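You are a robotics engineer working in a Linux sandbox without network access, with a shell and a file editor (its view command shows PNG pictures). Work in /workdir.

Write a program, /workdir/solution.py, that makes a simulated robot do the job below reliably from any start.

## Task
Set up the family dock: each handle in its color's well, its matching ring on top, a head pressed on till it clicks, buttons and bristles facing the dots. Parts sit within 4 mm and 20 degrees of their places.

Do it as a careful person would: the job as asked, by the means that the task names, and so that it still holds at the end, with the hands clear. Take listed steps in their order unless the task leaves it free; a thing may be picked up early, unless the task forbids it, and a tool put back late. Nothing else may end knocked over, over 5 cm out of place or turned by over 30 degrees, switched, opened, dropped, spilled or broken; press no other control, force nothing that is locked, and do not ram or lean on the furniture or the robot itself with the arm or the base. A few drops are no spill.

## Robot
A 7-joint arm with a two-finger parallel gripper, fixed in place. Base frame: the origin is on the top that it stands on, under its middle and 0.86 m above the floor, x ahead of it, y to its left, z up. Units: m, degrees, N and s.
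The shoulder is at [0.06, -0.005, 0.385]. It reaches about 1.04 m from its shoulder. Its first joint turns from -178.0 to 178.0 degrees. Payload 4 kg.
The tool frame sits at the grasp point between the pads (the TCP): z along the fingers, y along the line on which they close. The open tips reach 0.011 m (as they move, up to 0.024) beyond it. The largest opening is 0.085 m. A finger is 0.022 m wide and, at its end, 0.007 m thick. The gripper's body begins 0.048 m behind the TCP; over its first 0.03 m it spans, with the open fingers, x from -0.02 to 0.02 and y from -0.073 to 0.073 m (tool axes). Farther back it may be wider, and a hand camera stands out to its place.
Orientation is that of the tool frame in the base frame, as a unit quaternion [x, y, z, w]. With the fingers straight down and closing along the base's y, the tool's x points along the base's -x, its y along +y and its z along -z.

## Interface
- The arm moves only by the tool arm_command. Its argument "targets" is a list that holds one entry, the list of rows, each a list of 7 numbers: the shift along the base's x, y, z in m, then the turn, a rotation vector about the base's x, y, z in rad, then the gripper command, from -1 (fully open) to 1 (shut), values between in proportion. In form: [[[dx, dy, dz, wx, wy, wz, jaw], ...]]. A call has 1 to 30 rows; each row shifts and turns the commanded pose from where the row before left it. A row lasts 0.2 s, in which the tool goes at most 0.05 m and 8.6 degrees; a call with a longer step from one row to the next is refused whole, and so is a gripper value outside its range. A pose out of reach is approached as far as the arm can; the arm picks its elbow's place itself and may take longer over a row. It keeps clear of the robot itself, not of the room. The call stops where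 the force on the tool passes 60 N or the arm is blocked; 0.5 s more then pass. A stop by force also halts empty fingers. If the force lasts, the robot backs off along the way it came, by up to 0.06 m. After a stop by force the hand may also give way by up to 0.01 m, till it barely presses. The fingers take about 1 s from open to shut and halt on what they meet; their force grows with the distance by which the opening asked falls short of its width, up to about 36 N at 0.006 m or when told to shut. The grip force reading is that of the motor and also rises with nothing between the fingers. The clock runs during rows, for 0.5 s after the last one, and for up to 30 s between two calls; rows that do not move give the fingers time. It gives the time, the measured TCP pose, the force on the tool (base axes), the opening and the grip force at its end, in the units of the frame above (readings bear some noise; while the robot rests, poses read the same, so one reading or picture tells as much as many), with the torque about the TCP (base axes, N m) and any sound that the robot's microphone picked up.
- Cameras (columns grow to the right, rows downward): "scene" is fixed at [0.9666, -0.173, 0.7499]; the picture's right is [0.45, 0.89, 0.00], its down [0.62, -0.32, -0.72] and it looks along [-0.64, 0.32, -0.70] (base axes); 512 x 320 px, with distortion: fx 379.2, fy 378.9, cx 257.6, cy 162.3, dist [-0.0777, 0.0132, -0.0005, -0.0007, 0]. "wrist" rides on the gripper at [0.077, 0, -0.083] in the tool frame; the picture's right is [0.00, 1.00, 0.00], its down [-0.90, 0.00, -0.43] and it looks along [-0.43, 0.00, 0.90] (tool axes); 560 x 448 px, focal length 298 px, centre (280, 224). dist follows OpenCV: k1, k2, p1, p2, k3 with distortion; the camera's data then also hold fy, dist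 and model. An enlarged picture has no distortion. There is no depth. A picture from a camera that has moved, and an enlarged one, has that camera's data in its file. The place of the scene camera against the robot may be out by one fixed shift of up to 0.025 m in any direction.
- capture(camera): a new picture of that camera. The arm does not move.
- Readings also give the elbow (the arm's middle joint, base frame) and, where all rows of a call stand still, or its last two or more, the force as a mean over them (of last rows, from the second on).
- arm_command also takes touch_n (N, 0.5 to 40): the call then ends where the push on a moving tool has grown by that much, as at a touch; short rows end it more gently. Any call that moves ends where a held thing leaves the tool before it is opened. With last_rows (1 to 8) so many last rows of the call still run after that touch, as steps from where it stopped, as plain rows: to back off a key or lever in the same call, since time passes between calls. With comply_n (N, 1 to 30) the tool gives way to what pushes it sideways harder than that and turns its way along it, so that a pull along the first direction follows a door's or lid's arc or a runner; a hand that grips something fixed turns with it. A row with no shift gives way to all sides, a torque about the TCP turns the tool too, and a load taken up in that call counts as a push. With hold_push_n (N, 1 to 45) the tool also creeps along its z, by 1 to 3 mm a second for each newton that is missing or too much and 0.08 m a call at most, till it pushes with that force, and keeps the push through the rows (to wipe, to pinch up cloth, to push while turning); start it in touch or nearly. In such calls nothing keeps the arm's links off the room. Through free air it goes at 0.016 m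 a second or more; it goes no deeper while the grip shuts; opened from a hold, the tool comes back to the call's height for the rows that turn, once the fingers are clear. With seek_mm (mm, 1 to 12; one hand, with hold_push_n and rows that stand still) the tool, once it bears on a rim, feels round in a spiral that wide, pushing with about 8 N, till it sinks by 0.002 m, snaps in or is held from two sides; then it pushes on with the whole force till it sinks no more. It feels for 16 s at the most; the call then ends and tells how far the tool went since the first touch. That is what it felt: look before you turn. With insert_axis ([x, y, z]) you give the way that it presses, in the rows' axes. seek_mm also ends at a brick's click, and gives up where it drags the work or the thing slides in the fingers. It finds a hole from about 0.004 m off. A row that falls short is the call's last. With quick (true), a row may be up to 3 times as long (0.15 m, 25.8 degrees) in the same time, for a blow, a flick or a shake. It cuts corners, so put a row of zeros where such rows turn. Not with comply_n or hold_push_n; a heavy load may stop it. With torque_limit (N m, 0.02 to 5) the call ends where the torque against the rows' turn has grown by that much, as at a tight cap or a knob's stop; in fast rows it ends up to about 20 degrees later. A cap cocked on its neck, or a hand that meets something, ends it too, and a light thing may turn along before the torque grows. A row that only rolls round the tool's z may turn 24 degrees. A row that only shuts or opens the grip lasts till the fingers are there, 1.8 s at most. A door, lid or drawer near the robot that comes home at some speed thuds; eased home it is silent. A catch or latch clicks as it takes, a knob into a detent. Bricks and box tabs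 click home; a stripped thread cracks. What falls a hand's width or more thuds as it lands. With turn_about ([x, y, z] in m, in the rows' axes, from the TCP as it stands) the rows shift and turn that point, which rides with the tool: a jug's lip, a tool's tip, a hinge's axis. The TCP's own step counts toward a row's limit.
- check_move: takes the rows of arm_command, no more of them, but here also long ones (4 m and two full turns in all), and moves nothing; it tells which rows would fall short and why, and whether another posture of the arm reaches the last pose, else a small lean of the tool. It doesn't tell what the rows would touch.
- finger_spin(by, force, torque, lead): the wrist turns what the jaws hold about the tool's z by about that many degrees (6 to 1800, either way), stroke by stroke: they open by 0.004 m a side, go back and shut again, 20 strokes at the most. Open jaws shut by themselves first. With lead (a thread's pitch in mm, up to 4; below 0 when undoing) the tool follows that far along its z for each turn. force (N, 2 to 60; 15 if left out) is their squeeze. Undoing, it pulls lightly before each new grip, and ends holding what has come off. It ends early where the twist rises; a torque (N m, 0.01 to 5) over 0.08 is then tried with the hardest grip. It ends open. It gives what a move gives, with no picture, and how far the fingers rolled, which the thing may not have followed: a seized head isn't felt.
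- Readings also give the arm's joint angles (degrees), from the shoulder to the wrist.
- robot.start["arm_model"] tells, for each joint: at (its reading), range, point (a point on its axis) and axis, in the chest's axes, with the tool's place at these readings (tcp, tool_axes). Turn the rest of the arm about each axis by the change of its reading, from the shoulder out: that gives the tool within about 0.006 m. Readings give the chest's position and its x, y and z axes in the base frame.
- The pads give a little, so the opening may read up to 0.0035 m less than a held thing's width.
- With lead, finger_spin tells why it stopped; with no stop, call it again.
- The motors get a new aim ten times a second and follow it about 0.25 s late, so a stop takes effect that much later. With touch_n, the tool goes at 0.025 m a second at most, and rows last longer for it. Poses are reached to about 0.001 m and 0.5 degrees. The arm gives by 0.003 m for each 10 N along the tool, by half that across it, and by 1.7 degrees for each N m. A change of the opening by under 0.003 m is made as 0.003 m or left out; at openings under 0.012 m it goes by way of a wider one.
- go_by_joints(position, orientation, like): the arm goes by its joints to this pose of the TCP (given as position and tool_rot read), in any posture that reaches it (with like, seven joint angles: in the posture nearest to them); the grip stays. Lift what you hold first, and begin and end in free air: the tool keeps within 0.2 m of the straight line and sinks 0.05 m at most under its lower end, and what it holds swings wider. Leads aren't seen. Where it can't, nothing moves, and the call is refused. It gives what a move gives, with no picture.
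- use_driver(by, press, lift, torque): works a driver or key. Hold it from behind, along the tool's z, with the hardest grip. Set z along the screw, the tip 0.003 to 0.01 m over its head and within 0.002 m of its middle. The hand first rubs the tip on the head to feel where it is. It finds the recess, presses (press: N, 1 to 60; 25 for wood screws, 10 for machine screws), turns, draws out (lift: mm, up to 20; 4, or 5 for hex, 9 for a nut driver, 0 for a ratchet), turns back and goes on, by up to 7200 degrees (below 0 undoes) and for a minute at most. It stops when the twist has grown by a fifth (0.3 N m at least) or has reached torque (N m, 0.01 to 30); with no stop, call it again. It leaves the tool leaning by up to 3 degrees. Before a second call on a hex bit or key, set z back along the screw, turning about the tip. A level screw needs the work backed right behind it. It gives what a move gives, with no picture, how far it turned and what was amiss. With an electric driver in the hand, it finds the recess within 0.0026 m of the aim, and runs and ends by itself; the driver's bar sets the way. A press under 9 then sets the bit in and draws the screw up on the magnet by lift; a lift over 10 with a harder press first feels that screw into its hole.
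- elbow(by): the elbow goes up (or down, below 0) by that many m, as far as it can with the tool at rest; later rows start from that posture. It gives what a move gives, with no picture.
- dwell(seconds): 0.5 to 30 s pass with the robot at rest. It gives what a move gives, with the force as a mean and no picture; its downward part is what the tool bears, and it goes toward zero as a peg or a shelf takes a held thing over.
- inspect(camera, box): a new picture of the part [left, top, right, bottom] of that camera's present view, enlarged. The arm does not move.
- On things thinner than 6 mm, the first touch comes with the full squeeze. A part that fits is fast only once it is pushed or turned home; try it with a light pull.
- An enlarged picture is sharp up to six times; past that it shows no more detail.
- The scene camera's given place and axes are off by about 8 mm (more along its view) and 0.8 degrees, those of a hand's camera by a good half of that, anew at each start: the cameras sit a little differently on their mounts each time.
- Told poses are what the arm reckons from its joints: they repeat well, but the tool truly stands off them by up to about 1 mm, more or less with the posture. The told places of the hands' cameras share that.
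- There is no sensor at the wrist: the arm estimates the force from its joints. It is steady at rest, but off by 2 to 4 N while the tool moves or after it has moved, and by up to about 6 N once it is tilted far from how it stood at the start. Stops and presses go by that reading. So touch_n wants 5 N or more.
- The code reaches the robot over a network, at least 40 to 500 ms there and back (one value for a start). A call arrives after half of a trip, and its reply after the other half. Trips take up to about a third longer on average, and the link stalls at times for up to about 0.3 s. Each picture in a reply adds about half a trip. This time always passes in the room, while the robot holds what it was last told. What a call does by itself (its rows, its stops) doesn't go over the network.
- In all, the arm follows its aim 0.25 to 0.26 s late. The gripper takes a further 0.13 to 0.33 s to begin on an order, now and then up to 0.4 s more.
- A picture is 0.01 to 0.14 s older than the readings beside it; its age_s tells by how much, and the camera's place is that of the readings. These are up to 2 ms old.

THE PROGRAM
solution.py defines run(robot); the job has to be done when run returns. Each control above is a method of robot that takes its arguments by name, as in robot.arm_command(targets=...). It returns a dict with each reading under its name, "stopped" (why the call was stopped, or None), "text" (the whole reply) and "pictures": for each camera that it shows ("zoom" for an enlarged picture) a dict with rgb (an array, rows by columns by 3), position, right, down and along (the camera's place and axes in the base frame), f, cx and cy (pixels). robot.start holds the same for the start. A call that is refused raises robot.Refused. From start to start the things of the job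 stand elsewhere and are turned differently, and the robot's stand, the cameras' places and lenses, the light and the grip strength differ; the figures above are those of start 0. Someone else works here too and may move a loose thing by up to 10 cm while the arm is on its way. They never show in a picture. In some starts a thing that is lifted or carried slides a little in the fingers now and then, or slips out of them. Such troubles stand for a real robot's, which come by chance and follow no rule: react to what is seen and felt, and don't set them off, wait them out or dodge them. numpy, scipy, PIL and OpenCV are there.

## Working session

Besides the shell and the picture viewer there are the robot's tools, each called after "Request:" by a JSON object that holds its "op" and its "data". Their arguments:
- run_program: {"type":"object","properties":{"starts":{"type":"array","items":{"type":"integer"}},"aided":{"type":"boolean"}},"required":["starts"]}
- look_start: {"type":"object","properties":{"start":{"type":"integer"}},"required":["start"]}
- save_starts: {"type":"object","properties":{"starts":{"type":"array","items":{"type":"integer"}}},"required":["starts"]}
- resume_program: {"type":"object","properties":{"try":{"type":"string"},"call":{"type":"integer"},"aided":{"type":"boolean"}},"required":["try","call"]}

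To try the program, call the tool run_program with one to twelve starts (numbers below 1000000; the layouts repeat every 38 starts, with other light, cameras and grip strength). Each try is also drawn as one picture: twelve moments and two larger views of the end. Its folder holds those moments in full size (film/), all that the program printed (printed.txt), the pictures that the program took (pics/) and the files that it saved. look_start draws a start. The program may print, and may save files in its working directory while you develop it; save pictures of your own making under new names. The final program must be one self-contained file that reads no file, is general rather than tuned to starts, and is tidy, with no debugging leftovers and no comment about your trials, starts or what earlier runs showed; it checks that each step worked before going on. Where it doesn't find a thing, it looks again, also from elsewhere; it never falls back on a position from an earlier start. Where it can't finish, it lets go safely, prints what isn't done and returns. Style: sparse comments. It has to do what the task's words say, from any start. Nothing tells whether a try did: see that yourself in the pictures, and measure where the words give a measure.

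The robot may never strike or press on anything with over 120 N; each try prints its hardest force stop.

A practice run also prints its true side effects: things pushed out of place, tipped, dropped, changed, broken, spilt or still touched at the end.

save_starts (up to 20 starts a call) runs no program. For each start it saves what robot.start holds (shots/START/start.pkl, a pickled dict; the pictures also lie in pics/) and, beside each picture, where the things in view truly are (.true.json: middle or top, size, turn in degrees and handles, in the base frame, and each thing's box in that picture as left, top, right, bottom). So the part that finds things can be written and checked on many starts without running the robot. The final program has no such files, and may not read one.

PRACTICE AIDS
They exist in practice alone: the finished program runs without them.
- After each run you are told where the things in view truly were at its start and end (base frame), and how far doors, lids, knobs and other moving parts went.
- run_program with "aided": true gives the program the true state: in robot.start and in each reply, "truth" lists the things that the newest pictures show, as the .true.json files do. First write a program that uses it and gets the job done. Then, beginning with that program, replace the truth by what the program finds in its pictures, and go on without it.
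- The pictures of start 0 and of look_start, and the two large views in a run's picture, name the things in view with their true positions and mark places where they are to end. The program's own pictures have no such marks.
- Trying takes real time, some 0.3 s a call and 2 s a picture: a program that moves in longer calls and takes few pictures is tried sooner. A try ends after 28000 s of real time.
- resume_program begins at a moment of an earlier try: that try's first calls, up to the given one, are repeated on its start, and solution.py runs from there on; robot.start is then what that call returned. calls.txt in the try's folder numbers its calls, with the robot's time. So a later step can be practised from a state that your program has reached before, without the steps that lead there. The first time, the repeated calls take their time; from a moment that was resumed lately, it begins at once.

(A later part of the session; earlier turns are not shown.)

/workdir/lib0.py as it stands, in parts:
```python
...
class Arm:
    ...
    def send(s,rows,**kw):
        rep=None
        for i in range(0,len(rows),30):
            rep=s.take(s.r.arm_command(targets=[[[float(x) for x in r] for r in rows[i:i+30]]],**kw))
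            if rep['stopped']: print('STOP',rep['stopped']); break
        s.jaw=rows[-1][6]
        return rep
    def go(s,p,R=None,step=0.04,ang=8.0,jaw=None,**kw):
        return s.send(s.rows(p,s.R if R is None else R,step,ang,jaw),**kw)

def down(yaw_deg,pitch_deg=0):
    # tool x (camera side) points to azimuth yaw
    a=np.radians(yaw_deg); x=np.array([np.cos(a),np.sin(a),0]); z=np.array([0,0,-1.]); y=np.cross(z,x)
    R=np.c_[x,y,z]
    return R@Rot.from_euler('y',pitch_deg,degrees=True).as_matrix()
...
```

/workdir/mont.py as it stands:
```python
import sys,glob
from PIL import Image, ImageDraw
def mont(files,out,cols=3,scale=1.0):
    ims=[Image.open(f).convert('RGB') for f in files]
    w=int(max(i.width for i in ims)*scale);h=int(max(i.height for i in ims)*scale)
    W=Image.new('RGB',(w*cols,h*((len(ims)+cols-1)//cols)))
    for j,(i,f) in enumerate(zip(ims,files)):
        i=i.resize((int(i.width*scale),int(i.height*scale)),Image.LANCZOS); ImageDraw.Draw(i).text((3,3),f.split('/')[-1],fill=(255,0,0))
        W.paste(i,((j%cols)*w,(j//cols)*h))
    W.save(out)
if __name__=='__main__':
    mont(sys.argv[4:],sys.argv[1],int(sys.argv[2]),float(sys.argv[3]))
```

View /workdir/tmp/a.png

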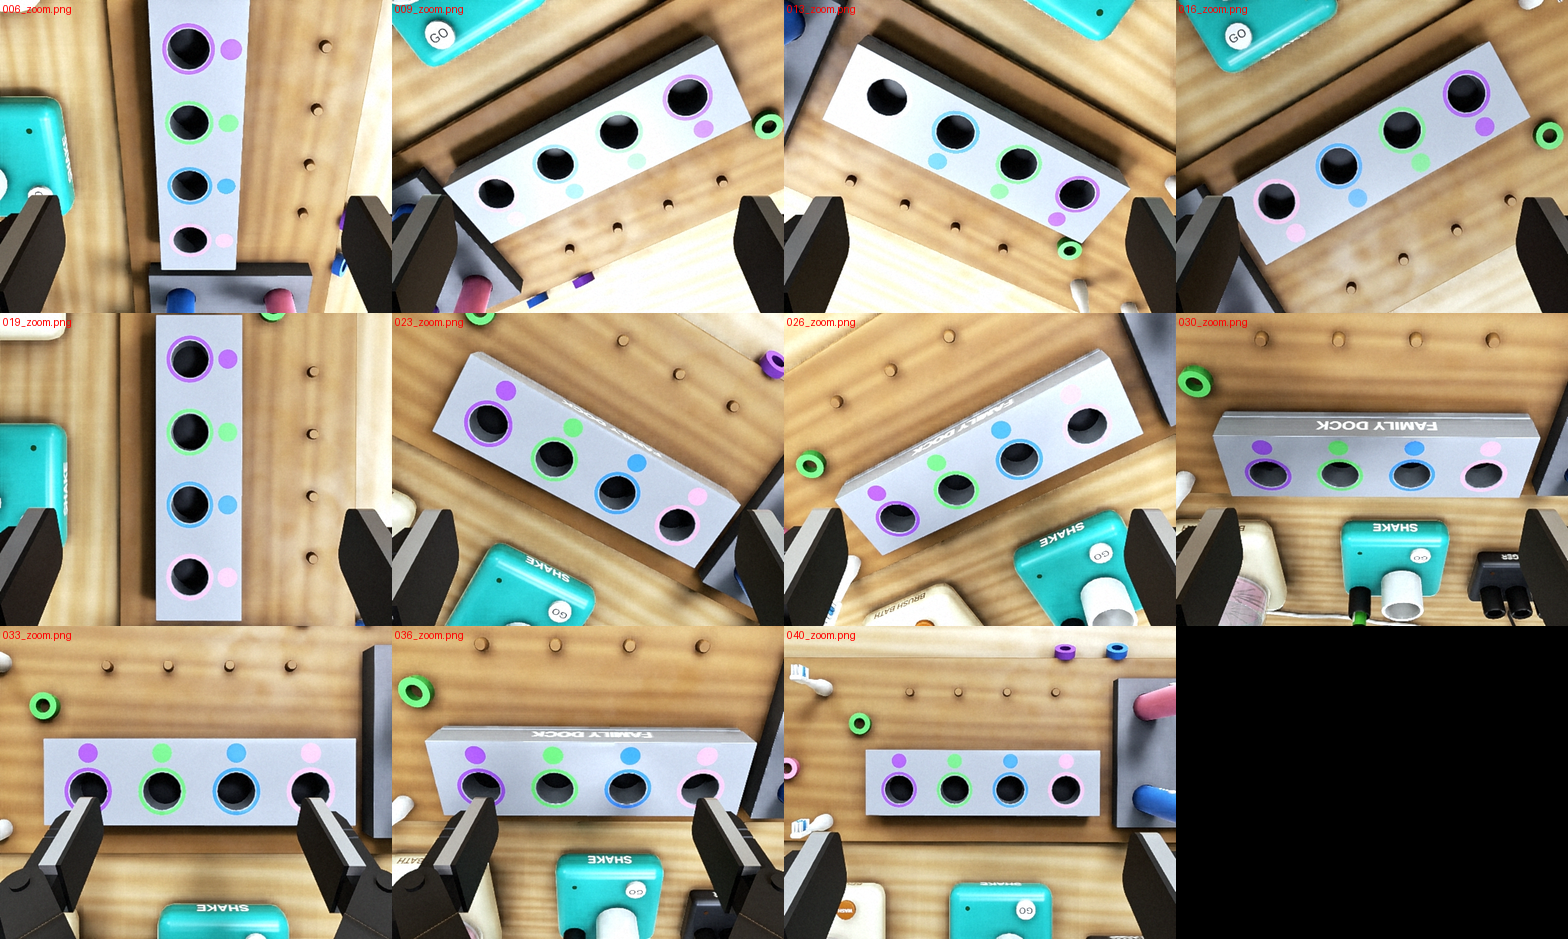

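```bash
cd /workdir; cat > tmp/ba.py <<'E'
import pickle,numpy as np,cv2
from scipy.spatial.transform import Rotation as Rot
from scipy.optimize import least_squares
log=pickle.load(open('runs/006_start0/cal.pkl','rb'))
z=np.array([-0.43,0,0.90]);
def Rc(c): 
    U,_,V=np.linalg.svd(np.c_[c['right'],c['down'],c['along']]); return U@V
M=[];T=[]
for l in log:
    Rt=Rot.from_quat(l['last']['tool_rot']).as_matrix(); c=l['wrist']
    M.append(Rt.T@Rc(c)); T.append(Rt.T@(c['position']-np.array(l['last']['position'])))
Mm=Rot.from_matrix(M).mean().as_matrix(); print(Mm.round(4),np.mean(T,0).round(5),np.std(T,0), np.degrees(np.arctan2(-Mm[0,2],Mm[2,2])))
Tm=np.mean(T,0)
def cam(c,x):
    R=Rc(c); Rt=R@Mm.T
    return R@Rot.from_rotvec(x[3:6]).as_matrix(), c['position']+Rt@x[:3]
def proj(c,x,P):
    R,p=cam(c,x); d=(P-p)@R
    return d[:,:2]/d[:,2:]*c['f']*(1+x[6])+[c['cx']+x[7]*c['f'],c['cy']]
def circ(c,r,n=72):
    a=np.linspace(0,2*np.pi,n,endpoint=False); return c+r*np.c_[np.cos(a),np.sin(a),0*a]
def feats(g):
    # g: dock x,y,z,yaw,pitch,well y,dot y
    Rz=Rot.from_euler('z',g[3]).as_matrix()
    return np.array([g[:3]+Rz@[(i-1.5)*g[4],y,0] for y in (g[5],g[6]) for i in range(4)])
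x=np.zeros(8); g=np.array([0.48,0.228,0.044,0,0.056,0.007,-0.022])
def measure(c,x,C,r,rng):
    im=cv2.GaussianBlur(c['rgb'].astype(np.float32),(0,0),0.8)
    ch=im-im.mean(2,keepdims=True)
    uv=proj(c,x,circ(C,r)); t=np.roll(uv,-1,0)-np.roll(uv,1,0); n=np.c_[t[:,1],-t[:,0]]; n/=np.linalg.norm(n,axis=1)[:,None]
    c0=proj(c,x,C[None])[0]
    if ((uv-c0)*n).sum()<0: n=-n
    sh=np.zeros(2)
    if uv.min()<5 or uv[:,0].max()>555 or uv[:,1].max()>443: return None
    def S(q): return cv2.remap(ch,q[...,0].astype(np.float32),q[...,1].astype(np.float32),cv2.INTER_LINEAR)
    if rng>0:
        d=np.mgrid[-rng:rng+1,-rng:rng+1].reshape(2,-1).T
        q=uv[None]+d[:,None]
        a=S(q-2*n);b=S(q+2*n)
        sc=np.linalg.norm((a-b).mean(1),axis=1)
        sh=d[sc.argmax()].astype(float)
    dr=0
    for it in range(3):
        s=np.arange(-3,3.01,0.25)
        q=(uv+sh+dr*n)[:,None]+s[None,:,None]*n[:,None]
        p=S(q); dcol=np.median(p[:,2]-p[:,-3],0); con=np.linalg.norm(dcol)
        v=p@dcol/con; gr=v[:,:-2]-v[:,2:]; k=gr.argmax(1)
        w=np.clip(gr-0.5*gr.max(1,keepdims=True),0,None); off=(w*s[1:-1]).sum(1)/(w.sum(1)+1e-9)
        A=np.c_[n,np.ones(len(n))]
        sol=least_squares(lambda y:A@y-off,np.zeros(3),loss='cauchy',f_scale=0.3)
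        sh+=sol.x[:2]; dr+=sol.x[2]
    res=np.median(np.abs(sol.fun))
    if con<15 or res>0.3: return None
    return c0+sh,dr/np.linalg.norm(uv-c0,axis=1).mean()*r+r,con,res
for rng in (22,5,0):
    F=feats(g); obs=[]
    for vi,l in enumerate(log):
        c=l['zoom']
        for k in range(8):
            m=measure(c,x,F[k],0.018 if k<4 else 0.0075,rng)
            if m: obs.append((vi,k,*m))
    def res(y):
        x=y[:8];g=y[8:]; F=feats(g)
        return np.r_[np.concatenate([proj(log[o[0]]['zoom'],x,F[o[1]][None])[0]-o[2] for o in obs]),(g[5]-0.007)*1e4,x[7]*1e4,x[6]*FW]
    FW=1e4
    s=least_squares(res,np.r_[x,g],loss='cauchy',f_scale=1.0,x_scale=1e-3); x=s.x[:8]; g=s.x[8:]
    print(len(obs),'t',(x[:3]*1e3).round(2),'r',np.degrees(x[3:6]).round(3),x[6:],'g',(g*1e3).round(2),'rms',np.sqrt(np.mean(s.fun**2)))
r=s.fun[:-3].reshape(-1,2)
for vi in range(len(log)):
    k=[i for i,o in enumerate(obs) if o[0]==vi]
    print(vi,len(k),r[k].mean(0).round(2),r[k].std(0).round(2))
print(np.median([o[3] for o in obs if o[1]<4]),np.median([o[3] for o in obs if o[1]>=4]))
FW=0
s=least_squares(res,np.r_[x,g],loss='cauchy',f_scale=1.0,x_scale=1e-3); x=s.x[:8]; g=s.x[8:]
print(len(obs),'t',(x[:3]*1e3).round(2),'r',np.degrees(x[3:6]).round(3),x[6:],'g',(g*1e3).round(2),'rms',np.sqrt(np.mean(s.fun**2)))
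E
python3 tmp/ba.py
```

```text
[[-4.000e-04 -9.027e-01 -4.302e-01]
 [ 1.000e+00 -6.000e-04  3.000e-04]
 [-5.000e-04 -4.302e-01  9.027e-01]] [ 0.07783  0.00029 -0.08246] [0.00035206 0.0003175  0.00019942] 25.48294021747331
85 t [ 4.38 -2.1  -7.45] r [-0.223  0.067 -0.11 ] [-1.88929212e-07 -8.66466628e-07] g [479.92 228.32  44.08  -0.49  56.09   7.   -22.06] rms 0.3038436256002891
85 t [ 4.35 -2.1  -7.42] r [-0.222  0.066 -0.113] [-1.86552992e-07 -8.67161416e-07] g [ 4.7992e+02  2.2832e+02  4.4050e+01 -4.5000e-01  5.6090e+01  7.0000e+00
 -2.2050e+01] rms 0.30481888215412906
85 t [ 4.35 -2.1  -7.42] r [-0.222  0.066 -0.113] [-1.86756024e-07 -8.69953486e-07] g [ 4.7992e+02  2.2832e+02  4.4050e+01 -4.6000e-01  5.6080e+01  7.0000e+00
 -2.2050e+01] rms 0.30478213378778113
0 8 [0.18 0.19] [0.04 0.1 ]
1 7 [ 0.   -0.15] [0.09 0.06]
2 6 [0.23 0.06] [0.03 0.06]
3 8 [-0.42 -0.07] [0.08 0.04]
4 8 [ 0.18 -0.01] [0.04 0.03]
5 8 [-0.03  0.06] [0.08 0.04]
6 8 [-0.03  0.26] [0.07 0.07]
7 8 [ 1.   -0.39] [0.05 0.07]
8 8 [ 0.   -0.14] [0.03 0.05]
9 8 [-0.38  0.14] [0.06 0.06]
10 8 [-0.43 -0.01] [0.03 0.05]
0.018015824569831973 0.007341464697292203
85 t [ 4.61 -2.08 -7.33] r [-0.217  0.061 -0.108] [-1.05275551e-02 -8.42105342e-07] g [479.92 228.39  44.09  -0.49  56.68   7.   -22.36] rms 0.30345373730673275
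```

```bash
cd /workdir; cat > ex1.py <<'E'
def run(robot):
    A=Arm(robot)
    A.go([0.45,0.0,0.32],down(270,0))
    R=down(270,0)
    A.go([0.48,0.1,0.25],R)
    def pr(t,rep): print(t,rep['position'],rep['tool_rot'],rep['wrist_force'],rep['torque'],rep['gripper_width'],rep['grasp_force'],rep['time_s'],rep['stopped'],[k for k in rep if k not in K])
    K=list(A.last)
    pr('0',A.send([[0,0,0,0,0,0,-1]]*2))
    for d in [[0.0003,0,0]]*8+[[0,0.0003,0]]*8+[[-0.0003,0,0]]*8+[[0,0,-0.0003]]*6:
        pr(d,A.send([[*d,0,0,0,-1]]))
    for d in ([0,0,0.01],[0,0,-0.01],[0,0,0.01],[0,0,-0.01],[0.003,0,0],[-0.003,0,0],[-0.003,0,0],[0.003,0,0],[0,0.003,0],[0,-0.003,0],[0,-0.003,0],[0,0.003,0]):
        pr(d,A.send([[*d,0,0,0,-1]]))
    pr('dw',robot.dwell(seconds=2))
    for a in (0.002,0.001):
        pr('dither',A.send([[a,a,0,0,0,0,-1],[-2*a,-2*a,0,0,0,0,-1],[1.5*a,1.5*a,0,0,0,0,-1],[-0.5*a,-0.5*a,0,0,0,0,-1]]))
    for i in range(6):
        pr('rot',A.send([[0,0,0,0.002,0,0,-1]]))
E
cat lib0.py ex1.py > solution.py
```

```text
(no output)
```

Request:
{"op": "run_program", "data": {"starts": [0], "aided": true}}

```text
start 0: the program ran to its end; ended at 47 s after 54 calls; force stops 0; side effects: none; picture: runs/007_start0/film.png
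truly, at the start (base frame, m): pink brush handle middle [0.31, 0.15, 0.084], turned 0.0 degrees; pink marker ring middle [0.689, 0.215, 0.016], turned -45.0 degrees; blue brush handle middle [0.31, 0.245, 0.084], turned 0.0 degrees; blue marker ring middle [0.335, 0.088, 0.01], turned 128.0 degrees; green brush handle middle [0.245, 0.245, 0.084], turned 0.0 degrees; green marker ring middle [0.611, 0.167, 0.016], turned 127.0 degrees; purple brush handle middle [0.245, 0.15, 0.084], turned 0.0 degrees; purple marker ring middle [0.391, 0.089, 0.011], turned 170.0 degrees; new brush head middle [0.65, 0.128, 0.05], turned 0.0 degrees; new brush head middle [0.715, 0.128, 0.05], turned 0.0 degrees; new brush head middle [0.65, 0.272, 0.05], turned 0.0 degrees; new brush head middle [0.715, 0.272, 0.05], turned 0.0 degrees
truly, at the end (base frame, m): pink brush handle middle [0.31, 0.15, 0.084], turned 0.0 degrees; pink marker ring middle [0.689, 0.215, 0.016], turned -45.0 degrees; blue brush handle middle [0.31, 0.245, 0.084], turned 0.0 degrees; blue marker ring middle [0.335, 0.088, 0.01], turned 128.0 degrees; green brush handle middle [0.245, 0.245, 0.084], turned 0.0 degrees; green marker ring middle [0.611, 0.167, 0.016], turned 127.0 degrees; purple brush handle middle [0.245, 0.15, 0.084], turned 0.0 degrees; purple marker ring middle [0.391, 0.089, 0.011], turned 170.0 degrees; new brush head middle [0.65, 0.128, 0.05], turned 0.0 degrees; new brush head middle [0.715, 0.128, 0.05], turned 0.0 degrees; new brush head middle [0.65, 0.272, 0.05], turned 0.0 degrees; new brush head middle [0.715, 0.272, 0.05], turned 0.0 degrees; family dock middle [0.48, 0.228, 0.028], turned 0.0 degrees; toothbrush parts board middle [0.48, 0.195, 0.015], turned 0.0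 degrees; shaker start key middle [0.435, 0.36, 0.035], slid to -0.0 (shut 0.0, open 0.003); brush washer key middle [0.62, 0.36, 0.038], slid to -0.0 (shut 0.0, open 0.003)
truly, parts that move: shaker start key slides from 0 (shut) to 3 (open) mm: -0 at the start, -0 to -0 on the way, -0 at the end; brush washer key slides from 0 (shut) to 3 (open) mm: -0 at the start, -0 to -0 on the way, -0 at the end
5, 0.2479] [-0.706, 0.708, 0.0, 0.0] [-1.9, -0.5, 0.9] [-0.08, -0.23, -0.07] 0.0851 0.0 29.9 None []
[0, 0, 0.01] [0.4801, 0.1023, 0.2585] [-0.706, 0.708, -0.001, 0.001] [-0.4, -0.3, -0.2] [-0.03, -0.06, -0.24] 0.0851 0.0 30.6 None []
[0, 0, -0.01] [0.4799, 0.1021, 0.2479] [-0.705, 0.709, 0.0, 0.0] [-0.7, -0.2, 1.6] [-0.04, -0.13, -0.15] 0.0851 0.0 31.4 None []
[0.003, 0, 0] [0.4832, 0.102, 0.2482] [-0.706, 0.708, 0.0, 0.0] [-1.1, -0.3, 1.2] [-0.11, -0.16, -0.22] 0.0851 0.1 32.2 None []
[-0.003, 0, 0] [0.4807, 0.1021, 0.248] [-0.706, 0.708, -0.001, 0.001] [-0.3, -0.5, 1.1] [0.02, -0.04, -0.19] 0.0851 0.0 32.9 None []
[-0.003, 0, 0] [0.4775, 0.1024, 0.248] [-0.706, 0.708, -0.001, 0.001] [0.0, -0.2, 1.2] [0.04, 0.06, -0.2] 0.0851 0.0 33.7 None []
[0.003, 0, 0] [0.4805, 0.1025, 0.2481] [-0.706, 0.708, -0.001, 0.001] [-0.7, -0.4, 1.5] [-0.06, -0.06, -0.19] 0.0851 0.0 34.5 None []
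[0, 0.003, 0] [0.4804, 0.1054, 0.2482] [-0.706, 0.708, -0.001, 0.001] [-0.9, -0.7, 1.3] [0.02, -0.15, -0.16] 0.0851 0.0 35.2 None []
[0, -0.003, 0] [0.4802, 0.1023, 0.2485] [-0.706, 0.708, 0.0, 0.0] [-0.7, -0.3, 0.4] [-0.08, 0.0, -0.19] 0.0851 0.1 36.0 None []
[0, -0.003, 0] [0.48, 0.0994, 0.2484] [-0.706, 0.708, 0.0, 0.0] [-0.9, -0.6, 0.7] [0.03, 0.05, -0.11] 0.0851 0.1 36.8 None []
[0, 0.003, 0] [0.4799, 0.1023, 0.2486] [-0.706, 0.708, -0.001, 0.001] [-1.1, -0.6, 0.4] [0.02, -0.14, -0.1] 0.0851 0.1 37.5 None []
dw [0.4799, 0.1021, 0.2485] [-0.706, 0.708, 0.0, 0.0] [-1.1, -0.6, 0.4] [0.02, -0.14, -0.11] 0.0851 0.0 40.1 None ['mean force']
dither [0.4804, 0.102, 0.2483] [-0.706, 0.708, 0.0, 0.0] [-1.2, 0.1, -0.8] [-0.05, -0.08, -0.04] 0.0851 0.0 41.5 None []
dither [0.4806, 0.1025, 0.2481] [-0.706, 0.708, 0.0, 0.0] [-1.1, 0.4, 0.0] [-0.12, -0.11, -0.1] 0.0851 0.0 42.8 None []
rot [0.4806, 0.1025, 0.2481] [-0.706, 0.708, 0.0, 0.0] [-1.1, 0.4, 0.1] [-0.11, -0.11, -0.1] 0.0851 0.1 43.6 None []
rot [0.4806, 0.1025, 0.2481] [-0.706, 0.708, -0.001, 0.001] [-1.2, 0.3, 0.0] [-0.11, -0.12, -0.1] 0.0851 0.1 44.4 None []
rot [0.4806, 0.1025, 0.2481] [-0.706, 0.708, 0.0, 0.0] [-1.1, 0.3, 0.0] [-0.11, -0.1, -0.1] 0.0851 0.0 45.1 None []
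rot [0.4807, 0.1022, 0.2482] [-0.705, 0.709, 0.006, 0.003] [-1.1, 0.2, 0.1] [-0.06, -0.07, -0.07] 0.0851 0.0 45.9 None []
rot [0.4803, 0.1021, 0.248] [-0.706, 0.708, 0.004, 0.003] [-1.3, 0.4, -0.4] [-0.03, -0.12, -0.05] 0.0851 0.1 46.7 None []
rot [0.4803, 0.1021, 0.2479] [-0.706, 0.708, 0.004, 0.003] [-1.3, 0.4, -0.3] [-0.04, -0.11, -0.05] 0.0851 0.1 47.5 None []
```

```bash
cd /workdir; cut -c1-130 $(ls -d runs/* | tail -1)/printed.txt
```

```text
0 [0.4798, 0.0995, 0.2499] [-0.706, 0.708, -0.001, 0.001] [-0.4, -0.6, -0.4] [0.04, -0.11, -0.11] 0.0851 0.1 5.4 None ['mean force
[0.0003, 0, 0] [0.4798, 0.0995, 0.2499] [-0.706, 0.708, 0.0, 0.0] [-0.5, -0.6, -0.4] [0.04, -0.11, -0.11] 0.0851 0.0 6.2 None []
[0.0003, 0, 0] [0.481, 0.0997, 0.2501] [-0.706, 0.708, 0.0, 0.0] [-1.5, -1.0, -0.5] [0.1, -0.22, -0.14] 0.0851 0.0 7.0 None []
[0.0003, 0, 0] [0.4811, 0.0997, 0.2504] [-0.706, 0.708, -0.001, 0.001] [-1.3, -0.9, -0.3] [0.09, -0.2, -0.14] 0.0851 0.1 7.7 None 
[0.0003, 0, 0] [0.4811, 0.0997, 0.2504] [-0.706, 0.708, 0.0, 0.0] [-1.3, -0.9, -0.3] [0.1, -0.19, -0.13] 0.0851 0.1 8.5 None []
[0.0003, 0, 0] [0.4819, 0.0991, 0.2502] [-0.706, 0.708, 0.0, 0.0] [-1.5, -0.9, -0.7] [0.03, -0.2, -0.12] 0.0851 0.0 9.2 None []
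[0.0003, 0, 0] [0.4818, 0.0992, 0.2501] [-0.706, 0.708, 0.0, 0.0] [-1.4, -0.9, -0.7] [0.03, -0.19, -0.12] 0.0851 0.2 10.0 None []
[0.0003, 0, 0] [0.4819, 0.0992, 0.2502] [-0.706, 0.708, -0.001, 0.001] [-1.5, -0.8, -0.7] [0.03, -0.2, -0.12] 0.0851 0.1 10.8 None
[0.0003, 0, 0] [0.4822, 0.1005, 0.2501] [-0.706, 0.708, -0.001, 0.001] [-1.5, -0.8, -1.0] [0.03, -0.23, -0.13] 0.0851 0.1 11.5 Non
[0, 0.0003, 0] [0.4822, 0.1004, 0.25] [-0.706, 0.708, 0.0, 0.0] [-1.4, -0.7, -1.0] [0.02, -0.22, -0.12] 0.0851 0.0 12.3 None []
[0, 0.0003, 0] [0.4822, 0.1004, 0.25] [-0.706, 0.708, -0.001, 0.001] [-1.5, -0.8, -1.0] [0.04, -0.23, -0.12] 0.0851 0.1 13.1 None 
[0, 0.0003, 0] [0.4822, 0.1004, 0.25] [-0.706, 0.708, 0.0, 0.0] [-1.5, -0.8, -1.1] [0.03, -0.23, -0.12] 0.0851 0.0 13.8 None []
[0, 0.0003, 0] [0.4827, 0.1012, 0.2501] [-0.706, 0.708, 0.0, 0.0] [-1.3, -1.0, -0.4] [0.04, -0.21, -0.12] 0.0851 0.1 14.6 None []
[0, 0.0003, 0] [0.4827, 0.101, 0.2501] [-0.706, 0.708, 0.0, 0.0] [-1.4, -1.0, -0.3] [0.04, -0.22, -0.12] 0.0851 0.0 15.3 None []
[0, 0.0003, 0] [0.4827, 0.1011, 0.2501] [-0.706, 0.708, -0.001, 0.001] [-1.4, -1.0, -0.4] [0.04, -0.22, -0.12] 0.0851 0.1 16.1 Non
[0, 0.0003, 0] [0.4827, 0.101, 0.2501] [-0.706, 0.708, 0.0, 0.0] [-1.4, -1.0, -0.4] [0.03, -0.22, -0.12] 0.0851 0.0 16.9 None []
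[0, 0.0003, 0] [0.483, 0.1021, 0.2499] [-0.706, 0.708, 0.0, 0.0] [-1.3, -1.2, -0.6] [0.07, -0.22, -0.13] 0.0851 0.0 17.6 None []
[-0.0003, 0, 0] [0.4823, 0.1024, 0.2497] [-0.706, 0.708, -0.001, 0.001] [-1.2, -1.4, -0.3] [0.13, -0.19, -0.12] 0.0851 0.0 18.4 No
[-0.0003, 0, 0] [0.4823, 0.1024, 0.2497] [-0.706, 0.708, -0.001, 0.001] [-1.2, -1.4, -0.3] [0.14, -0.19, -0.11] 0.0851 0.0 19.2 No
[-0.0003, 0, 0] [0.4823, 0.1024, 0.2497] [-0.706, 0.708, 0.0, 0.0] [-1.2, -1.4, -0.2] [0.14, -0.2, -0.11] 0.0851 0.1 19.9 None []
[-0.0003, 0, 0] [0.4808, 0.1019, 0.2499] [-0.706, 0.708, -0.001, 0.001] [-1.0, -0.9, -0.3] [0.1, -0.16, -0.11] 0.0851 0.1 20.7 Non
[-0.0003, 0, 0] [0.4809, 0.1019, 0.25] [-0.706, 0.708, -0.001, 0.001] [-0.9, -1.0, -0.3] [0.11, -0.15, -0.12] 0.0851 0.0 21.5 None
[-0.0003, 0, 0] [0.4809, 0.1019, 0.2499] [-0.706, 0.708, 0.0, 0.0] [-0.9, -0.9, -0.3] [0.1, -0.15, -0.11] 0.0851 0.1 22.2 None []
[-0.0003, 0, 0] [0.4809, 0.1019, 0.2499] [-0.706, 0.708, 0.0, 0.0] [-0.9, -0.9, -0.3] [0.1, -0.15, -0.11] 0.0851 0.0 23.0 None []
[-0.0003, 0, 0] [0.4798, 0.1024, 0.2497] [-0.706, 0.708, 0.0, 0.0] [-0.8, -0.9, -0.2] [0.11, -0.15, -0.14] 0.0851 0.1 23.8 None []
[0, 0, -0.0003] [0.4799, 0.1023, 0.2499] [-0.706, 0.708, -0.001, 0.001] [-0.8, -0.9, -0.2] [0.11, -0.14, -0.13] 0.0851 0.0 24.5 No
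[0, 0, -0.0003] [0.4799, 0.1023, 0.2498] [-0.706, 0.708, 0.0, 0.0] [-0.8, -0.9, -0.2] [0.1, -0.14, -0.13] 0.0851 0.0 25.3 None []
[0, 0, -0.0003] [0.4799, 0.1024, 0.2488] [-0.706, 0.708, 0.0, 0.0] [-1.0, -0.8, -0.2] [0.03, -0.18, -0.13] 0.0851 0.1 26.1 None []
[0, 0, -0.0003] [0.4799, 0.1024, 0.249] [-0.706, 0.708, 0.0, 0.0] [-1.1, -0.9, -0.2] [0.05, -0.19, -0.13] 0.0851 0.1 26.8 None []
[0, 0, -0.0003] [0.4799, 0.1024, 0.249] [-0.706, 0.708, -0.001, 0.001] [-1.0, -0.9, -0.2] [0.05, -0.19, -0.13] 0.0851 0.2 27.6 Non
[0, 0, -0.0003] [0.4799, 0.1024, 0.249] [-0.706, 0.708, -0.001, 0.001] [-1.1, -0.9, -0.1] [0.04, -0.19, -0.13] 0.0851 0.1 28.4 Non
[0, 0, 0.01] [0.4797, 0.1023, 0.2583] [-0.706, 0.708, -0.001, 0.001] [-1.2, -0.5, -0.5] [0.02, -0.21, -0.27] 0.0851 0.0 29.1 None 
[0, 0, -0.01] [0.4804, 0.1025, 0.2479] [-0.706, 0.708, 0.0, 0.0] [-1.9, -0.5, 0.9] [-0.08, -0.23, -0.07] 0.0851 0.0 29.9 None []
[0, 0, 0.01] [0.4801, 0.1023, 0.2585] [-0.706, 0.708, -0.001, 0.001] [-0.4, -0.3, -0.2] [-0.03, -0.06, -0.24] 0.0851 0.0 30.6 None
[0, 0, -0.01] [0.4799, 0.1021, 0.2479] [-0.705, 0.709, 0.0, 0.0] [-0.7, -0.2, 1.6] [-0.04, -0.13, -0.15] 0.0851 0.0 31.4 None []
[0.003, 0, 0] [0.4832, 0.102, 0.2482] [-0.706, 0.708, 0.0, 0.0] [-1.1, -0.3, 1.2] [-0.11, -0.16, -0.22] 0.0851 0.1 32.2 None []
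[-0.003, 0, 0] [0.4807, 0.1021, 0.248] [-0.706, 0.708, -0.001, 0.001] [-0.3, -0.5, 1.1] [0.02, -0.04, -0.19] 0.0851 0.0 32.9 None 
[-0.003, 0, 0] [0.4775, 0.1024, 0.248] [-0.706, 0.708, -0.001, 0.001] [0.0, -0.2, 1.2] [0.04, 0.06, -0.2] 0.0851 0.0 33.7 None []
[0.003, 0, 0] [0.4805, 0.1025, 0.2481] [-0.706, 0.708, -0.001, 0.001] [-0.7, -0.4, 1.5] [-0.06, -0.06, -0.19] 0.0851 0.0 34.5 None
[0, 0.003, 0] [0.4804, 0.1054, 0.2482] [-0.706, 0.708, -0.001, 0.001] [-0.9, -0.7, 1.3] [0.02, -0.15, -0.16] 0.0851 0.0 35.2 None 
[0, -0.003, 0] [0.4802, 0.1023, 0.2485] [-0.706, 0.708, 0.0, 0.0] [-0.7, -0.3, 0.4] [-0.08, 0.0, -0.19] 0.0851 0.1 36.0 None []
[0, -0.003, 0] [0.48, 0.0994, 0.2484] [-0.706, 0.708, 0.0, 0.0] [-0.9, -0.6, 0.7] [0.03, 0.05, -0.11] 0.0851 0.1 36.8 None []
[0, 0.003, 0] [0.4799, 0.1023, 0.2486] [-0.706, 0.708, -0.001, 0.001] [-1.1, -0.6, 0.4] [0.02, -0.14, -0.1] 0.0851 0.1 37.5 None [
dw [0.4799, 0.1021, 0.2485] [-0.706, 0.708, 0.0, 0.0] [-1.1, -0.6, 0.4] [0.02, -0.14, -0.11] 0.0851 0.0 40.1 None ['mean force']
dither [0.4804, 0.102, 0.2483] [-0.706, 0.708, 0.0, 0.0] [-1.2, 0.1, -0.8] [-0.05, -0.08, -0.04] 0.0851 0.0 41.5 None []
dither [0.4806, 0.1025, 0.2481] [-0.706, 0.708, 0.0, 0.0] [-1.1, 0.4, 0.0] [-0.12, -0.11, -0.1] 0.0851 0.0 42.8 None []
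rot [0.4806, 0.1025, 0.2481] [-0.706, 0.708, 0.0, 0.0] [-1.1, 0.4, 0.1] [-0.11, -0.11, -0.1] 0.0851 0.1 43.6 None []
rot [0.4806, 0.1025, 0.2481] [-0.706, 0.708, -0.001, 0.001] [-1.2, 0.3, 0.0] [-0.11, -0.12, -0.1] 0.0851 0.1 44.4 None []
rot [0.4806, 0.1025, 0.2481] [-0.706, 0.708, 0.0, 0.0] [-1.1, 0.3, 0.0] [-0.11, -0.1, -0.1] 0.0851 0.0 45.1 None []
rot [0.4807, 0.1022, 0.2482] [-0.705, 0.709, 0.006, 0.003] [-1.1, 0.2, 0.1] [-0.06, -0.07, -0.07] 0.0851 0.0 45.9 None []
rot [0.4803, 0.1021, 0.248] [-0.706, 0.708, 0.004, 0.003] [-1.3, 0.4, -0.4] [-0.03, -0.12, -0.05] 0.0851 0.1 46.7 None []
rot [0.4803, 0.1021, 0.2479] [-0.706, 0.708, 0.004, 0.003] [-1.3, 0.4, -0.3] [-0.04, -0.11, -0.05] 0.0851 0.1 47.5 None []
```

```bash
cd /workdir; cat > lib0.py <<'E'
import numpy as np, cv2, json, time, pickle
from scipy.spatial.transform import Rotation as Rot
np.set_printoptions(suppress=True,precision=4)
def unit(v):
    v=np.asarray(v,float); return v/np.linalg.norm(v)
def jaw(w): return float(np.clip(1-2*w/0.0853,-1,1))
class Arm:
    def __init__(s,robot):
        s.r=robot; s.take(robot.start); s.cp=s.p.copy(); s.cR=s.R.copy(); s.jaw=jaw(robot.start['gripper_width']) if robot.start['grasp_force']<3 else 1.0
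        s.K=list(robot.start)+['elbow',"joints allow a turn about the tool's z of",'mean force','truth']
    def take(s,rep):
        s.last=rep
        s.p=np.array(rep['position'],float); s.R=Rot.from_quat(rep['tool_rot']).as_matrix()
        return rep
    def pr(s,t):
        rep=s.last
        print(t,rep['position'],'cmd',s.cp,'F',rep['wrist_force'],rep['torque'],'w',rep['gripper_width'],rep['grasp_force'],'t',rep['time_s'],rep['stopped'],{k:rep[k] for k in rep if k not in s.K})
    def rows(s,p,R,step=0.04,ang=8.0,jaw=None):
        d=np.asarray(p,float)-s.cp; w=Rot.from_matrix(R@s.cR.T).as_rotvec()
        n=int(max(1,np.ceil(np.linalg.norm(d)/step),np.ceil(np.degrees(np.linalg.norm(w))/ang)))
        j=s.jaw if jaw is None else jaw
        return [[*(d/n),*(w/n),j] for _ in range(n)]
    def send(s,rows,**kw):
        rep=None
        for i in range(0,len(rows),30):
            rep=s.take(s.r.arm_command(targets=[[[float(x) for x in r] for r in rows[i:i+30]]],**kw))
            for r in rows[i:i+30]:
                s.cp=s.cp+r[:3]; s.cR=Rot.from_rotvec(r[3:6]).as_matrix()@s.cR
            if rep['stopped'] or 'hold_push_n' in kw:
                print('STOP',rep['stopped']); s.cp=s.p.copy(); s.cR=s.R.copy(); break
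        s.jaw=rows[-1][6]
        return rep
    def go(s,p,R=None,step=0.04,ang=8.0,jaw=None,**kw):
        return s.send(s.rows(p,s.cR if R is None else R,step,ang,jaw),**kw)
    def grip(s,j): return s.send([[0,0,0,0,0,0,j]])
    def zoom(s,P,k=6):
        R=s.R; c=R@CAMP+s.p; Rc=R@CAMR; d=(np.asarray(P)-c)@Rc; u,v=d[:2]/d[2]*298.5+[280,224]
        w=280/k; h=224/k; u=np.clip(u,w,560-w); v=np.clip(v,h,448-h)
        return s.r.inspect(camera='wrist',box=[int(u-w),int(v-h),int(u+w),int(v+h)])
def down(yaw_deg,pitch_deg=0):
    a=np.radians(yaw_deg); x=np.array([np.cos(a),np.sin(a),0]); z=np.array([0,0,-1.]); y=np.cross(z,x)
    R=np.c_[x,y,z]
    return R@Rot.from_euler('y',pitch_deg,degrees=True).as_matrix()
CAMP=np.array([0.0822,-0.002,-0.090]); CAMZ=unit([-0.43,0,0.9027]); CAMR=np.c_[[0,1,0],np.cross(CAMZ,[0,1,0]),CAMZ]
def view(target,dist,R):
    return np.asarray(target)-R@CAMZ*dist-R@CAMP
def truth(rep,name):
    return [t for t in rep.get('truth',[]) if name in t['name']]
E
cat > ex1.py <<'E'
def run(robot):
    A=Arm(robot)
    A.go([0.45,0.0,0.32],down(270,0))
    R=down(315,0)
    H=np.array([0.31,0.15,0]); W=np.array([0.396,0.2353,0]); Z=np.array([0,0,1.])
    A.go(H+0.22*Z,R,jaw=jaw(0.045))
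    A.go(H+0.125*Z,step=0.02); A.pr('at')
    A.zoom(H+0.13*Z,3)
    A.grip(1); A.pr('grip')
    A.go(H+0.14*Z,step=0.005); A.pr('lift')
    A.go(H+0.19*Z,step=0.02); A.pr('lift')
    robot.capture(camera='wrist')
    A.go(H+0.30*Z)
    A.go(W+0.30*Z)
    A.go(W+0.165*Z,step=0.02); A.pr('over')
    r=A.zoom(W+0.045*Z,6); print(truth(r,'pink brush'))
    r=robot.inspect(camera='scene',box=[230,60,370,200]); print(truth(r,'pink brush'))
    A.go(W+0.12*Z,step=0.004,touch_n=8); A.pr('in')
    r=A.zoom(W+0.045*Z,6); print(truth(r,'pink brush'))
    A.send([[0,0,0,0,0,0,1]]); A.pr('still')
    A.go(A.cp+0.003*Z); A.pr('up 3')
    A.grip(jaw(0.045)); A.pr('open')
    A.go(W+0.2*Z,step=0.02); A.pr('up')
    r=A.zoom(W+0.14*Z,4); print(truth(r,'pink brush'))
    # ring
    G=np.array([0.689,0.215,0]); R=down(0,0)
    A.go(G+0.2*Z,R,jaw=jaw(0.036))
    A.go(G+0.038*Z,step=0.02); A.pr('at ring')
    A.zoom(G+0.02*Z,4)
    A.grip(1); A.pr('grip')
    A.zoom(G+0.02*Z,4)
    A.go(G+0.22*Z); A.pr('lift')
    A.zoom(A.p-0.02*Z,4)
    R=down(315,0)
    A.go(W+0.22*Z,R)
    A.go(W+0.195*Z,R); A.pr('over')
    r=A.zoom(A.p-0.025*Z,4); print(truth(r,'pink'))
    A.go(W+0.15*Z,step=0.004,touch_n=8); A.pr('in')
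    r=A.zoom(A.p-0.02*Z,4); print(truth(r,'pink'))
    A.go(A.cp+0.002*Z)
    A.grip(jaw(0.04)); A.pr('open')
    A.go(W+0.2*Z,step=0.02); A.pr('up')
    r=A.zoom(W+0.14*Z,4); print(truth(r,'pink'))
    # head
    D=np.array([0.65,0.128,0]); R=down(270+30,0)
    A.go(D+0.2*Z,R,jaw=jaw(0.036))
    A.go(D+0.042*Z,step=0.02); A.pr('at head')
    A.zoom(D+0.04*Z,2)
    A.grip(1); A.pr('grip')
    A.go(D+0.05*Z,step=0.002); A.pr('lift')
    A.go(D+0.08*Z,step=0.01); A.pr('lift')
    r=robot.capture(camera='wrist'); print(truth(r,'head'))
    A.zoom(D+0.03*Z,4)
    r=robot.inspect(camera='scene',box=[260,160,400,290])
    A.go(D+0.25*Z)
    A.go(W+0.25*Z)
    A.go(W+0.197*Z,step=0.02); A.pr('over')
    r=A.zoom(A.p-0.03*Z,4); print(truth(r,'head'))
    for i in range(14):
        A.go(A.cp-0.002*Z,step=0.002); A.pr('down')
        if A.last['wrist_force'][2]>25: break
    r=A.zoom(A.p-0.03*Z,4); print(truth(r,'head'),truth(r,'pink'))
E
cat lib0.py ex1.py > solution.py
```

```text
(no output)
```

Request:
{"op": "run_program", "data": {"starts": [0], "aided": true}}

```text
start 0: the program ran to its end; ended at 67 s after 64 calls; force stops 0; side effects: tb head pink is still touched; picture: runs/008_start0/film.png
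truly, at the start (base frame, m): pink brush handle middle [0.31, 0.15, 0.084], turned 0.0 degrees; pink marker ring middle [0.689, 0.215, 0.016], turned -45.0 degrees; blue brush handle middle [0.31, 0.245, 0.084], turned 0.0 degrees; blue marker ring middle [0.335, 0.088, 0.01], turned 128.0 degrees; green brush handle middle [0.245, 0.245, 0.084], turned 0.0 degrees; green marker ring middle [0.611, 0.167, 0.016], turned 127.0 degrees; purple brush handle middle [0.245, 0.15, 0.084], turned 0.0 degrees; purple marker ring middle [0.391, 0.089, 0.011], turned 170.0 degrees; new brush head middle [0.65, 0.128, 0.05], turned 0.0 degrees; new brush head middle [0.715, 0.128, 0.05], turned 0.0 degrees; new brush head middle [0.65, 0.272, 0.05], turned 0.0 degrees; new brush head middle [0.715, 0.272, 0.05], turned 0.0 degrees
truly, at the end (base frame, m): pink brush handle middle [0.397, 0.237, 0.094], turned 0.0 degrees; pink marker ring middle [0.399, 0.238, 0.144], turned -89.0 degrees; blue brush handle middle [0.31, 0.245, 0.084], turned 0.0 degrees; blue marker ring middle [0.335, 0.088, 0.01], turned 127.0 degrees; green brush handle middle [0.245, 0.245, 0.084], turned 0.0 degrees; green marker ring middle [0.611, 0.167, 0.016], turned 127.0 degrees; purple brush handle middle [0.245, 0.15, 0.084], turned 0.0 degrees; purple marker ring middle [0.391, 0.089, 0.011], turned 169.0 degrees; new brush head middle [0.399, 0.236, 0.19], turned 3.0 degrees; new brush head middle [0.715, 0.127, 0.05], turned 0.0 degrees; new brush head middle [0.65, 0.271, 0.05], turned 0.0 degrees; new brush head middle [0.715, 0.271, 0.05], turned 0.0 degrees; family dock middle [0.48, 0.228, 0.028], turned 0.0 degrees; toothbrush parts board middle [0.48, 0.195, 0.015], turned 0.0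 degrees; shaker start key middle [0.435, 0.36, 0.035], slid to -0.0 (shut 0.0, open 0.003); shaker cradle middle [0.452, 0.405, 0.049], turned to -0.0 degrees (shut 0.0, open 8.0)
truly, parts that move: shaker start key slides from 0 (shut) to 3 (open) mm: -0 at the start, -0 to -0 on the way, -0 at the end; shaker cradle turns from 0 (shut) to 8 (open) degrees: -0 at the start, -0 to -0 on the way, -0 at the end; brush washer key slides from 0 (shut) to 3 (open) mm: -0 at the start, -0 to -0 on the way, -0 at the end
[0.3956, 0.2353, 0.1921] cmd [0.396  0.2353 0.193 ] F [-1.2, -0.3, 0.7] [0.12, -0.1, 0.01] w 0.0152 36.0 t 54.9 None {}
down [0.3958, 0.2354, 0.1916] cmd [0.396  0.2353 0.191 ] F [-1.3, -0.6, 2.7] [0.13, -0.11, 0.02] w 0.0152 35.9 t 55.8 None {}
down [0.3962, 0.2357, 0.1909] cmd [0.396  0.2353 0.189 ] F [-1.4, -0.7, 5.1] [0.09, -0.12, 0.0] w 0.0152 35.8 t 56.8 None {}
down [0.3964, 0.2359, 0.19] cmd [0.396  0.2353 0.187 ] F [-1.7, -1.4, 7.9] [0.14, -0.11, -0.02] w 0.0152 35.7 t 57.8 None {}
down [0.3965, 0.2357, 0.1895] cmd [0.396  0.2353 0.185 ] F [-1.5, -1.6, 10.4] [0.16, -0.05, -0.02] w 0.0152 35.5 t 58.7 None {}
down [0.3961, 0.2359, 0.1845] cmd [0.396  0.2353 0.183 ] F [-1.2, -1.5, 5.5] [0.2, 0.0, 0.0] w 0.0152 35.8 t 59.7 None {}
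down [0.3964, 0.2361, 0.1842] cmd [0.396  0.2353 0.181 ] F [-1.3, -1.7, 8.7] [0.16, 0.0, -0.03] w 0.0152 35.8 t 60.6 None {}
down [0.3967, 0.2367, 0.184] cmd [0.396  0.2353 0.179 ] F [-1.6, -1.7, 11.9] [0.11, -0.04, -0.03] w 0.0152 35.8 t 61.6 None {}
down [0.3969, 0.2366, 0.1838] cmd [0.396  0.2353 0.177 ] F [-1.7, -1.6, 14.0] [0.11, 0.0, -0.03] w 0.0152 35.4 t 62.6 None {}
down [0.3976, 0.2368, 0.1829] cmd [0.396  0.2353 0.175 ] F [-1.9, -1.8, 17.6] [0.1, -0.01, -0.04] w 0.0152 35.5 t 63.5 None {}
down [0.3983, 0.2372, 0.1829] cmd [0.396  0.2353 0.173 ] F [-2.1, -2.0, 19.7] [0.12, -0.01, -0.02] w 0.0152 35.3 t 64.5 None {}
down [0.3986, 0.2372, 0.1823] cmd [0.396  0.2353 0.171 ] F [-2.0, -2.4, 24.1] [0.12, 0.04, -0.03] w 0.0152 35.8 t 65.5 None {}
down [0.3991, 0.2377, 0.1818] cmd [0.396  0.2353 0.169 ] F [-1.9, -2.8, 27.3] [0.1, 0.07, 0.01] w 0.0152 35.5 t 66.4 None {}
[{'name': 'new brush head', 'centre': [0.399, 0.236, 0.19], 'size': [0.016, 0.02, 0.075], 'yaw': 3.0, 'tilt': 0, 'foot_top_z': [0.152, 0.227]}, {'name': 'new brush head', 'centre': [0.715, 0.127, 0.05], 'size': [0.016, 0.02, 0.075], 'yaw': 0.0, 'tilt': 0, 'foot_top_z': [0.012, 0.087]}, {'name': 'new brush head', 'centre': [0.65, 0.271, 0.05], 'size': [0.016, 0.02, 0.075], 'yaw': 0.0, 'tilt': 0, 'foot_top_z': [0.012, 0.087]}, {'name': 'new brush head', 'centre': [0.715, 0.271, 0.05], 'size': [0.016, 0.02, 0.075], 'yaw': 0.0, 'tilt': 0, 'foot_top_z': [0.012, 0.087]}] [{'name': 'pink brush handle', 'centre': [0.397, 0.237, 0.094], 'size': [0.027, 0.027, 0.144], 'yaw': 0.0, 'tilt': 2, 'foot_top_z': [0.022, 0.167]}, {'name': 'pink marker ring', 'centre': [0.399, 0.238, 0.144], 'size': [0.022, 0.022, 0.008], 'yaw': -89.0, 'tilt': 2, 'foot_top_z': [0.14, 0.149]}]
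```

```bash
cd /workdir; D=$(ls -d runs/* | tail -1); cut -c1-330 $D/printed.txt | head -32; python3 mont.py tmp/a.png 4 0.75 $(ls $D/pics/*.png | tail -n +3)
```

```text
at [0.3099, 0.1497, 0.1237] cmd [0.31  0.15  0.125] F [0.5, -0.9, 1.1] [0.03, -0.02, 0.02] w 0.0452 0.1 t 6.4 None {}
grip [0.3101, 0.1498, 0.1245] cmd [0.31  0.15  0.125] F [-0.1, -0.8, 0.5] [-0.04, 0.04, -0.1] w 0.0239 35.1 t 8.4 None {}
lift [0.3098, 0.1497, 0.1394] cmd [0.31 0.15 0.14] F [-0.3, 0.0, -1.7] [-0.1, -0.06, -0.2] w 0.0239 35.7 t 9.6 None {}
lift [0.3098, 0.1499, 0.1899] cmd [0.31 0.15 0.19] F [-0.1, -1.2, -1.8] [0.03, -0.04, -0.15] w 0.0239 35.7 t 10.7 None {}
over [0.3955, 0.2345, 0.1641] cmd [0.396  0.2353 0.165 ] F [-1.1, -1.0, -0.9] [0.16, -0.19, 0.07] w 0.0239 36.3 t 15.6 None {}
[{'name': 'pink brush handle', 'centre': [0.396, 0.234, 0.124], 'size': [0.027, 0.027, 0.144], 'yaw': 0.0, 'tilt': 1, 'foot_top_z': [0.052, 0.196]}]
[{'name': 'pink brush handle', 'centre': [0.396, 0.235, 0.124], 'size': [0.027, 0.027, 0.144], 'yaw': 0.0, 'tilt': 1, 'foot_top_z': [0.052, 0.196]}]
STOP stopped in row 10: the force on the tool changed by as much as was asked; the commanded pose now lies on the row's line, as far along as the tool got
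in [0.3962, 0.235, 0.1344] cmd [0.3962 0.235  0.1344] F [-1.2, -0.7, 0.8] [0.12, -0.27, -0.07] w 0.0239 36.0 t 18.4 stopped in row 10: the force on the tool changed by as much as was asked; the commanded pose now lies on the row's line, as far along as the tool got {'stopped in row 10': "the force on the tool changed by as much 
[{'name': 'pink brush handle', 'centre': [0.396, 0.235, 0.094], 'size': [0.027, 0.027, 0.144], 'yaw': 0.0, 'tilt': 0, 'foot_top_z': [0.022, 0.166]}]
still [0.3961, 0.235, 0.1344] cmd [0.3962 0.235  0.1344] F [-1.2, -0.7, 0.5] [0.13, -0.27, -0.07] w 0.0239 35.6 t 19.3 None {}
up 3 [0.3962, 0.235, 0.1372] cmd [0.3962 0.235  0.1374] F [-1.3, -1.2, -1.1] [0.21, -0.29, -0.13] w 0.0239 35.8 t 20.1 None {}
open [0.3962, 0.235, 0.1373] cmd [0.3962 0.235  0.1374] F [-1.2, -1.3, 0.0] [0.23, -0.28, -0.13] w 0.0452 0.0 t 21.4 None {}
up [0.3962, 0.2352, 0.2] cmd [0.396  0.2353 0.2   ] F [0.0, -0.3, 0.7] [0.05, 0.0, -0.15] w 0.0452 0.0 t 22.8 None {}
[{'name': 'pink brush handle', 'centre': [0.396, 0.235, 0.094], 'size': [0.027, 0.027, 0.144], 'yaw': 0.0, 'tilt': 0, 'foot_top_z': [0.022, 0.166]}]
at ring [0.6888, 0.2158, 0.0385] cmd [0.689 0.215 0.038] F [-0.8, 0.7, 0.7] [-0.19, -0.15, -0.07] w 0.0361 0.1 t 27.4 None {}
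grip [0.6889, 0.2153, 0.0381] cmd [0.689 0.215 0.038] F [-1.1, 0.6, 0.1] [-0.16, -0.18, -0.08] w 0.0224 35.9 t 28.9 None {}
lift [0.6885, 0.215, 0.22] cmd [0.689 0.215 0.22 ] F [0.5, 0.0, -0.9] [0.01, 0.08, -0.1] w 0.0224 36.0 t 30.6 None {}
over [0.396, 0.2351, 0.1952] cmd [0.396  0.2353 0.195 ] F [0.0, -0.2, 0.0] [-0.04, -0.01, 0.0] w 0.0224 35.9 t 33.6 None {}
[{'name': 'pink brush handle', 'centre': [0.396, 0.235, 0.094], 'size': [0.027, 0.027, 0.144], 'yaw': 0.0, 'tilt': 0, 'foot_top_z': [0.022, 0.166]}, {'name': 'pink marker ring', 'centre': [0.396, 0.235, 0.173], 'size': [0.022, 0.022, 0.008], 'yaw': -89.0, 'tilt': 0, 'foot_top_z': [0.169, 0.177]}]
STOP stopped in row 10: the force on the tool changed by as much as was asked; the commanded pose now lies on the row's line, as far along as the tool got
in [0.3964, 0.2353, 0.1658] cmd [0.3964 0.2353 0.1658] F [-1.6, -0.4, 0.1] [0.0, -0.18, -0.02] w 0.0224 36.2 t 36.3 stopped in row 10: the force on the tool changed by as much as was asked; the commanded pose now lies on the row's line, as far along as the tool got {'stopped in row 10': "the force on the tool changed by as much 
[{'name': 'pink brush handle', 'centre': [0.397, 0.235, 0.094], 'size': [0.027, 0.027, 0.144], 'yaw': 0.0, 'tilt': 0, 'foot_top_z': [0.022, 0.166]}, {'name': 'pink marker ring', 'centre': [0.396, 0.235, 0.144], 'size': [0.022, 0.022, 0.008], 'yaw': -89.0, 'tilt': 0, 'foot_top_z': [0.14, 0.148]}]
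open [0.3964, 0.2355, 0.1679] cmd [0.3964 0.2353 0.1678] F [-1.4, 0.0, -0.6] [-0.09, -0.18, -0.08] w 0.0403 0.0 t 38.4 None {}
up [0.3957, 0.2353, 0.2007] cmd [0.396  0.2353 0.2   ] F [-0.7, -0.6, 0.7] [0.1, -0.01, -0.07] w 0.0403 0.0 t 39.3 None {}
[{'name': 'pink brush handle', 'centre': [0.397, 0.235, 0.094], 'size': [0.027, 0.027, 0.144], 'yaw': 0.0, 'tilt': 0, 'foot_top_z': [0.022, 0.166]}, {'name': 'pink marker ring', 'centre': [0.396, 0.235, 0.144], 'size': [0.022, 0.022, 0.008], 'yaw': -89.0, 'tilt': 0, 'foot_top_z': [0.14, 0.148]}]
at head [0.6502, 0.1288, 0.0417] cmd [0.65  0.128 0.042] F [0.1, 0.4, 0.6] [-0.11, 0.06, -0.07] w 0.0365 0.0 t 43.7 None {}
grip [0.65, 0.1288, 0.0418] cmd [0.65  0.128 0.042] F [0.4, 0.4, 0.8] [-0.07, 0.06, -0.08] w 0.0152 35.9 t 45.2 None {}
lift [0.6497, 0.1287, 0.0496] cmd [0.65  0.128 0.05 ] F [-0.6, 0.0, -0.3] [0.05, -0.06, -0.25] w 0.0152 36.2 t 46.5 None {}
lift [0.6493, 0.1285, 0.0795] cmd [0.65  0.128 0.08 ] F [0.5, -0.3, -0.7] [0.09, 0.04, -0.25] w 0.0152 36.1 t 47.7 None {}
[{'name': 'new brush head', 'centre': [0.649, 0.127, 0.087], 'size': [0.016, 0.02, 0.075], 'yaw': 3.0, 'tilt': 1, 'foot_top_z': [0.05, 0.125]}, {'name': 'new brush head', 'centre': [0.715, 0.127, 0.05], 'size': [0.016, 0.02, 0.075], 'yaw': 0.0, 'tilt': 0, 'foot_top_z': [0.012, 0.087]}, {'name': 'new brush head', 'centre': [0.65,
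over [0.3955, 0.2352, 0.1965] cmd [0.396  0.2353 0.197 ] F [-1.8, 0.7, 0.4] [-0.01, -0.2, -0.02] w 0.0152 35.6 t 52.7 None {}
```

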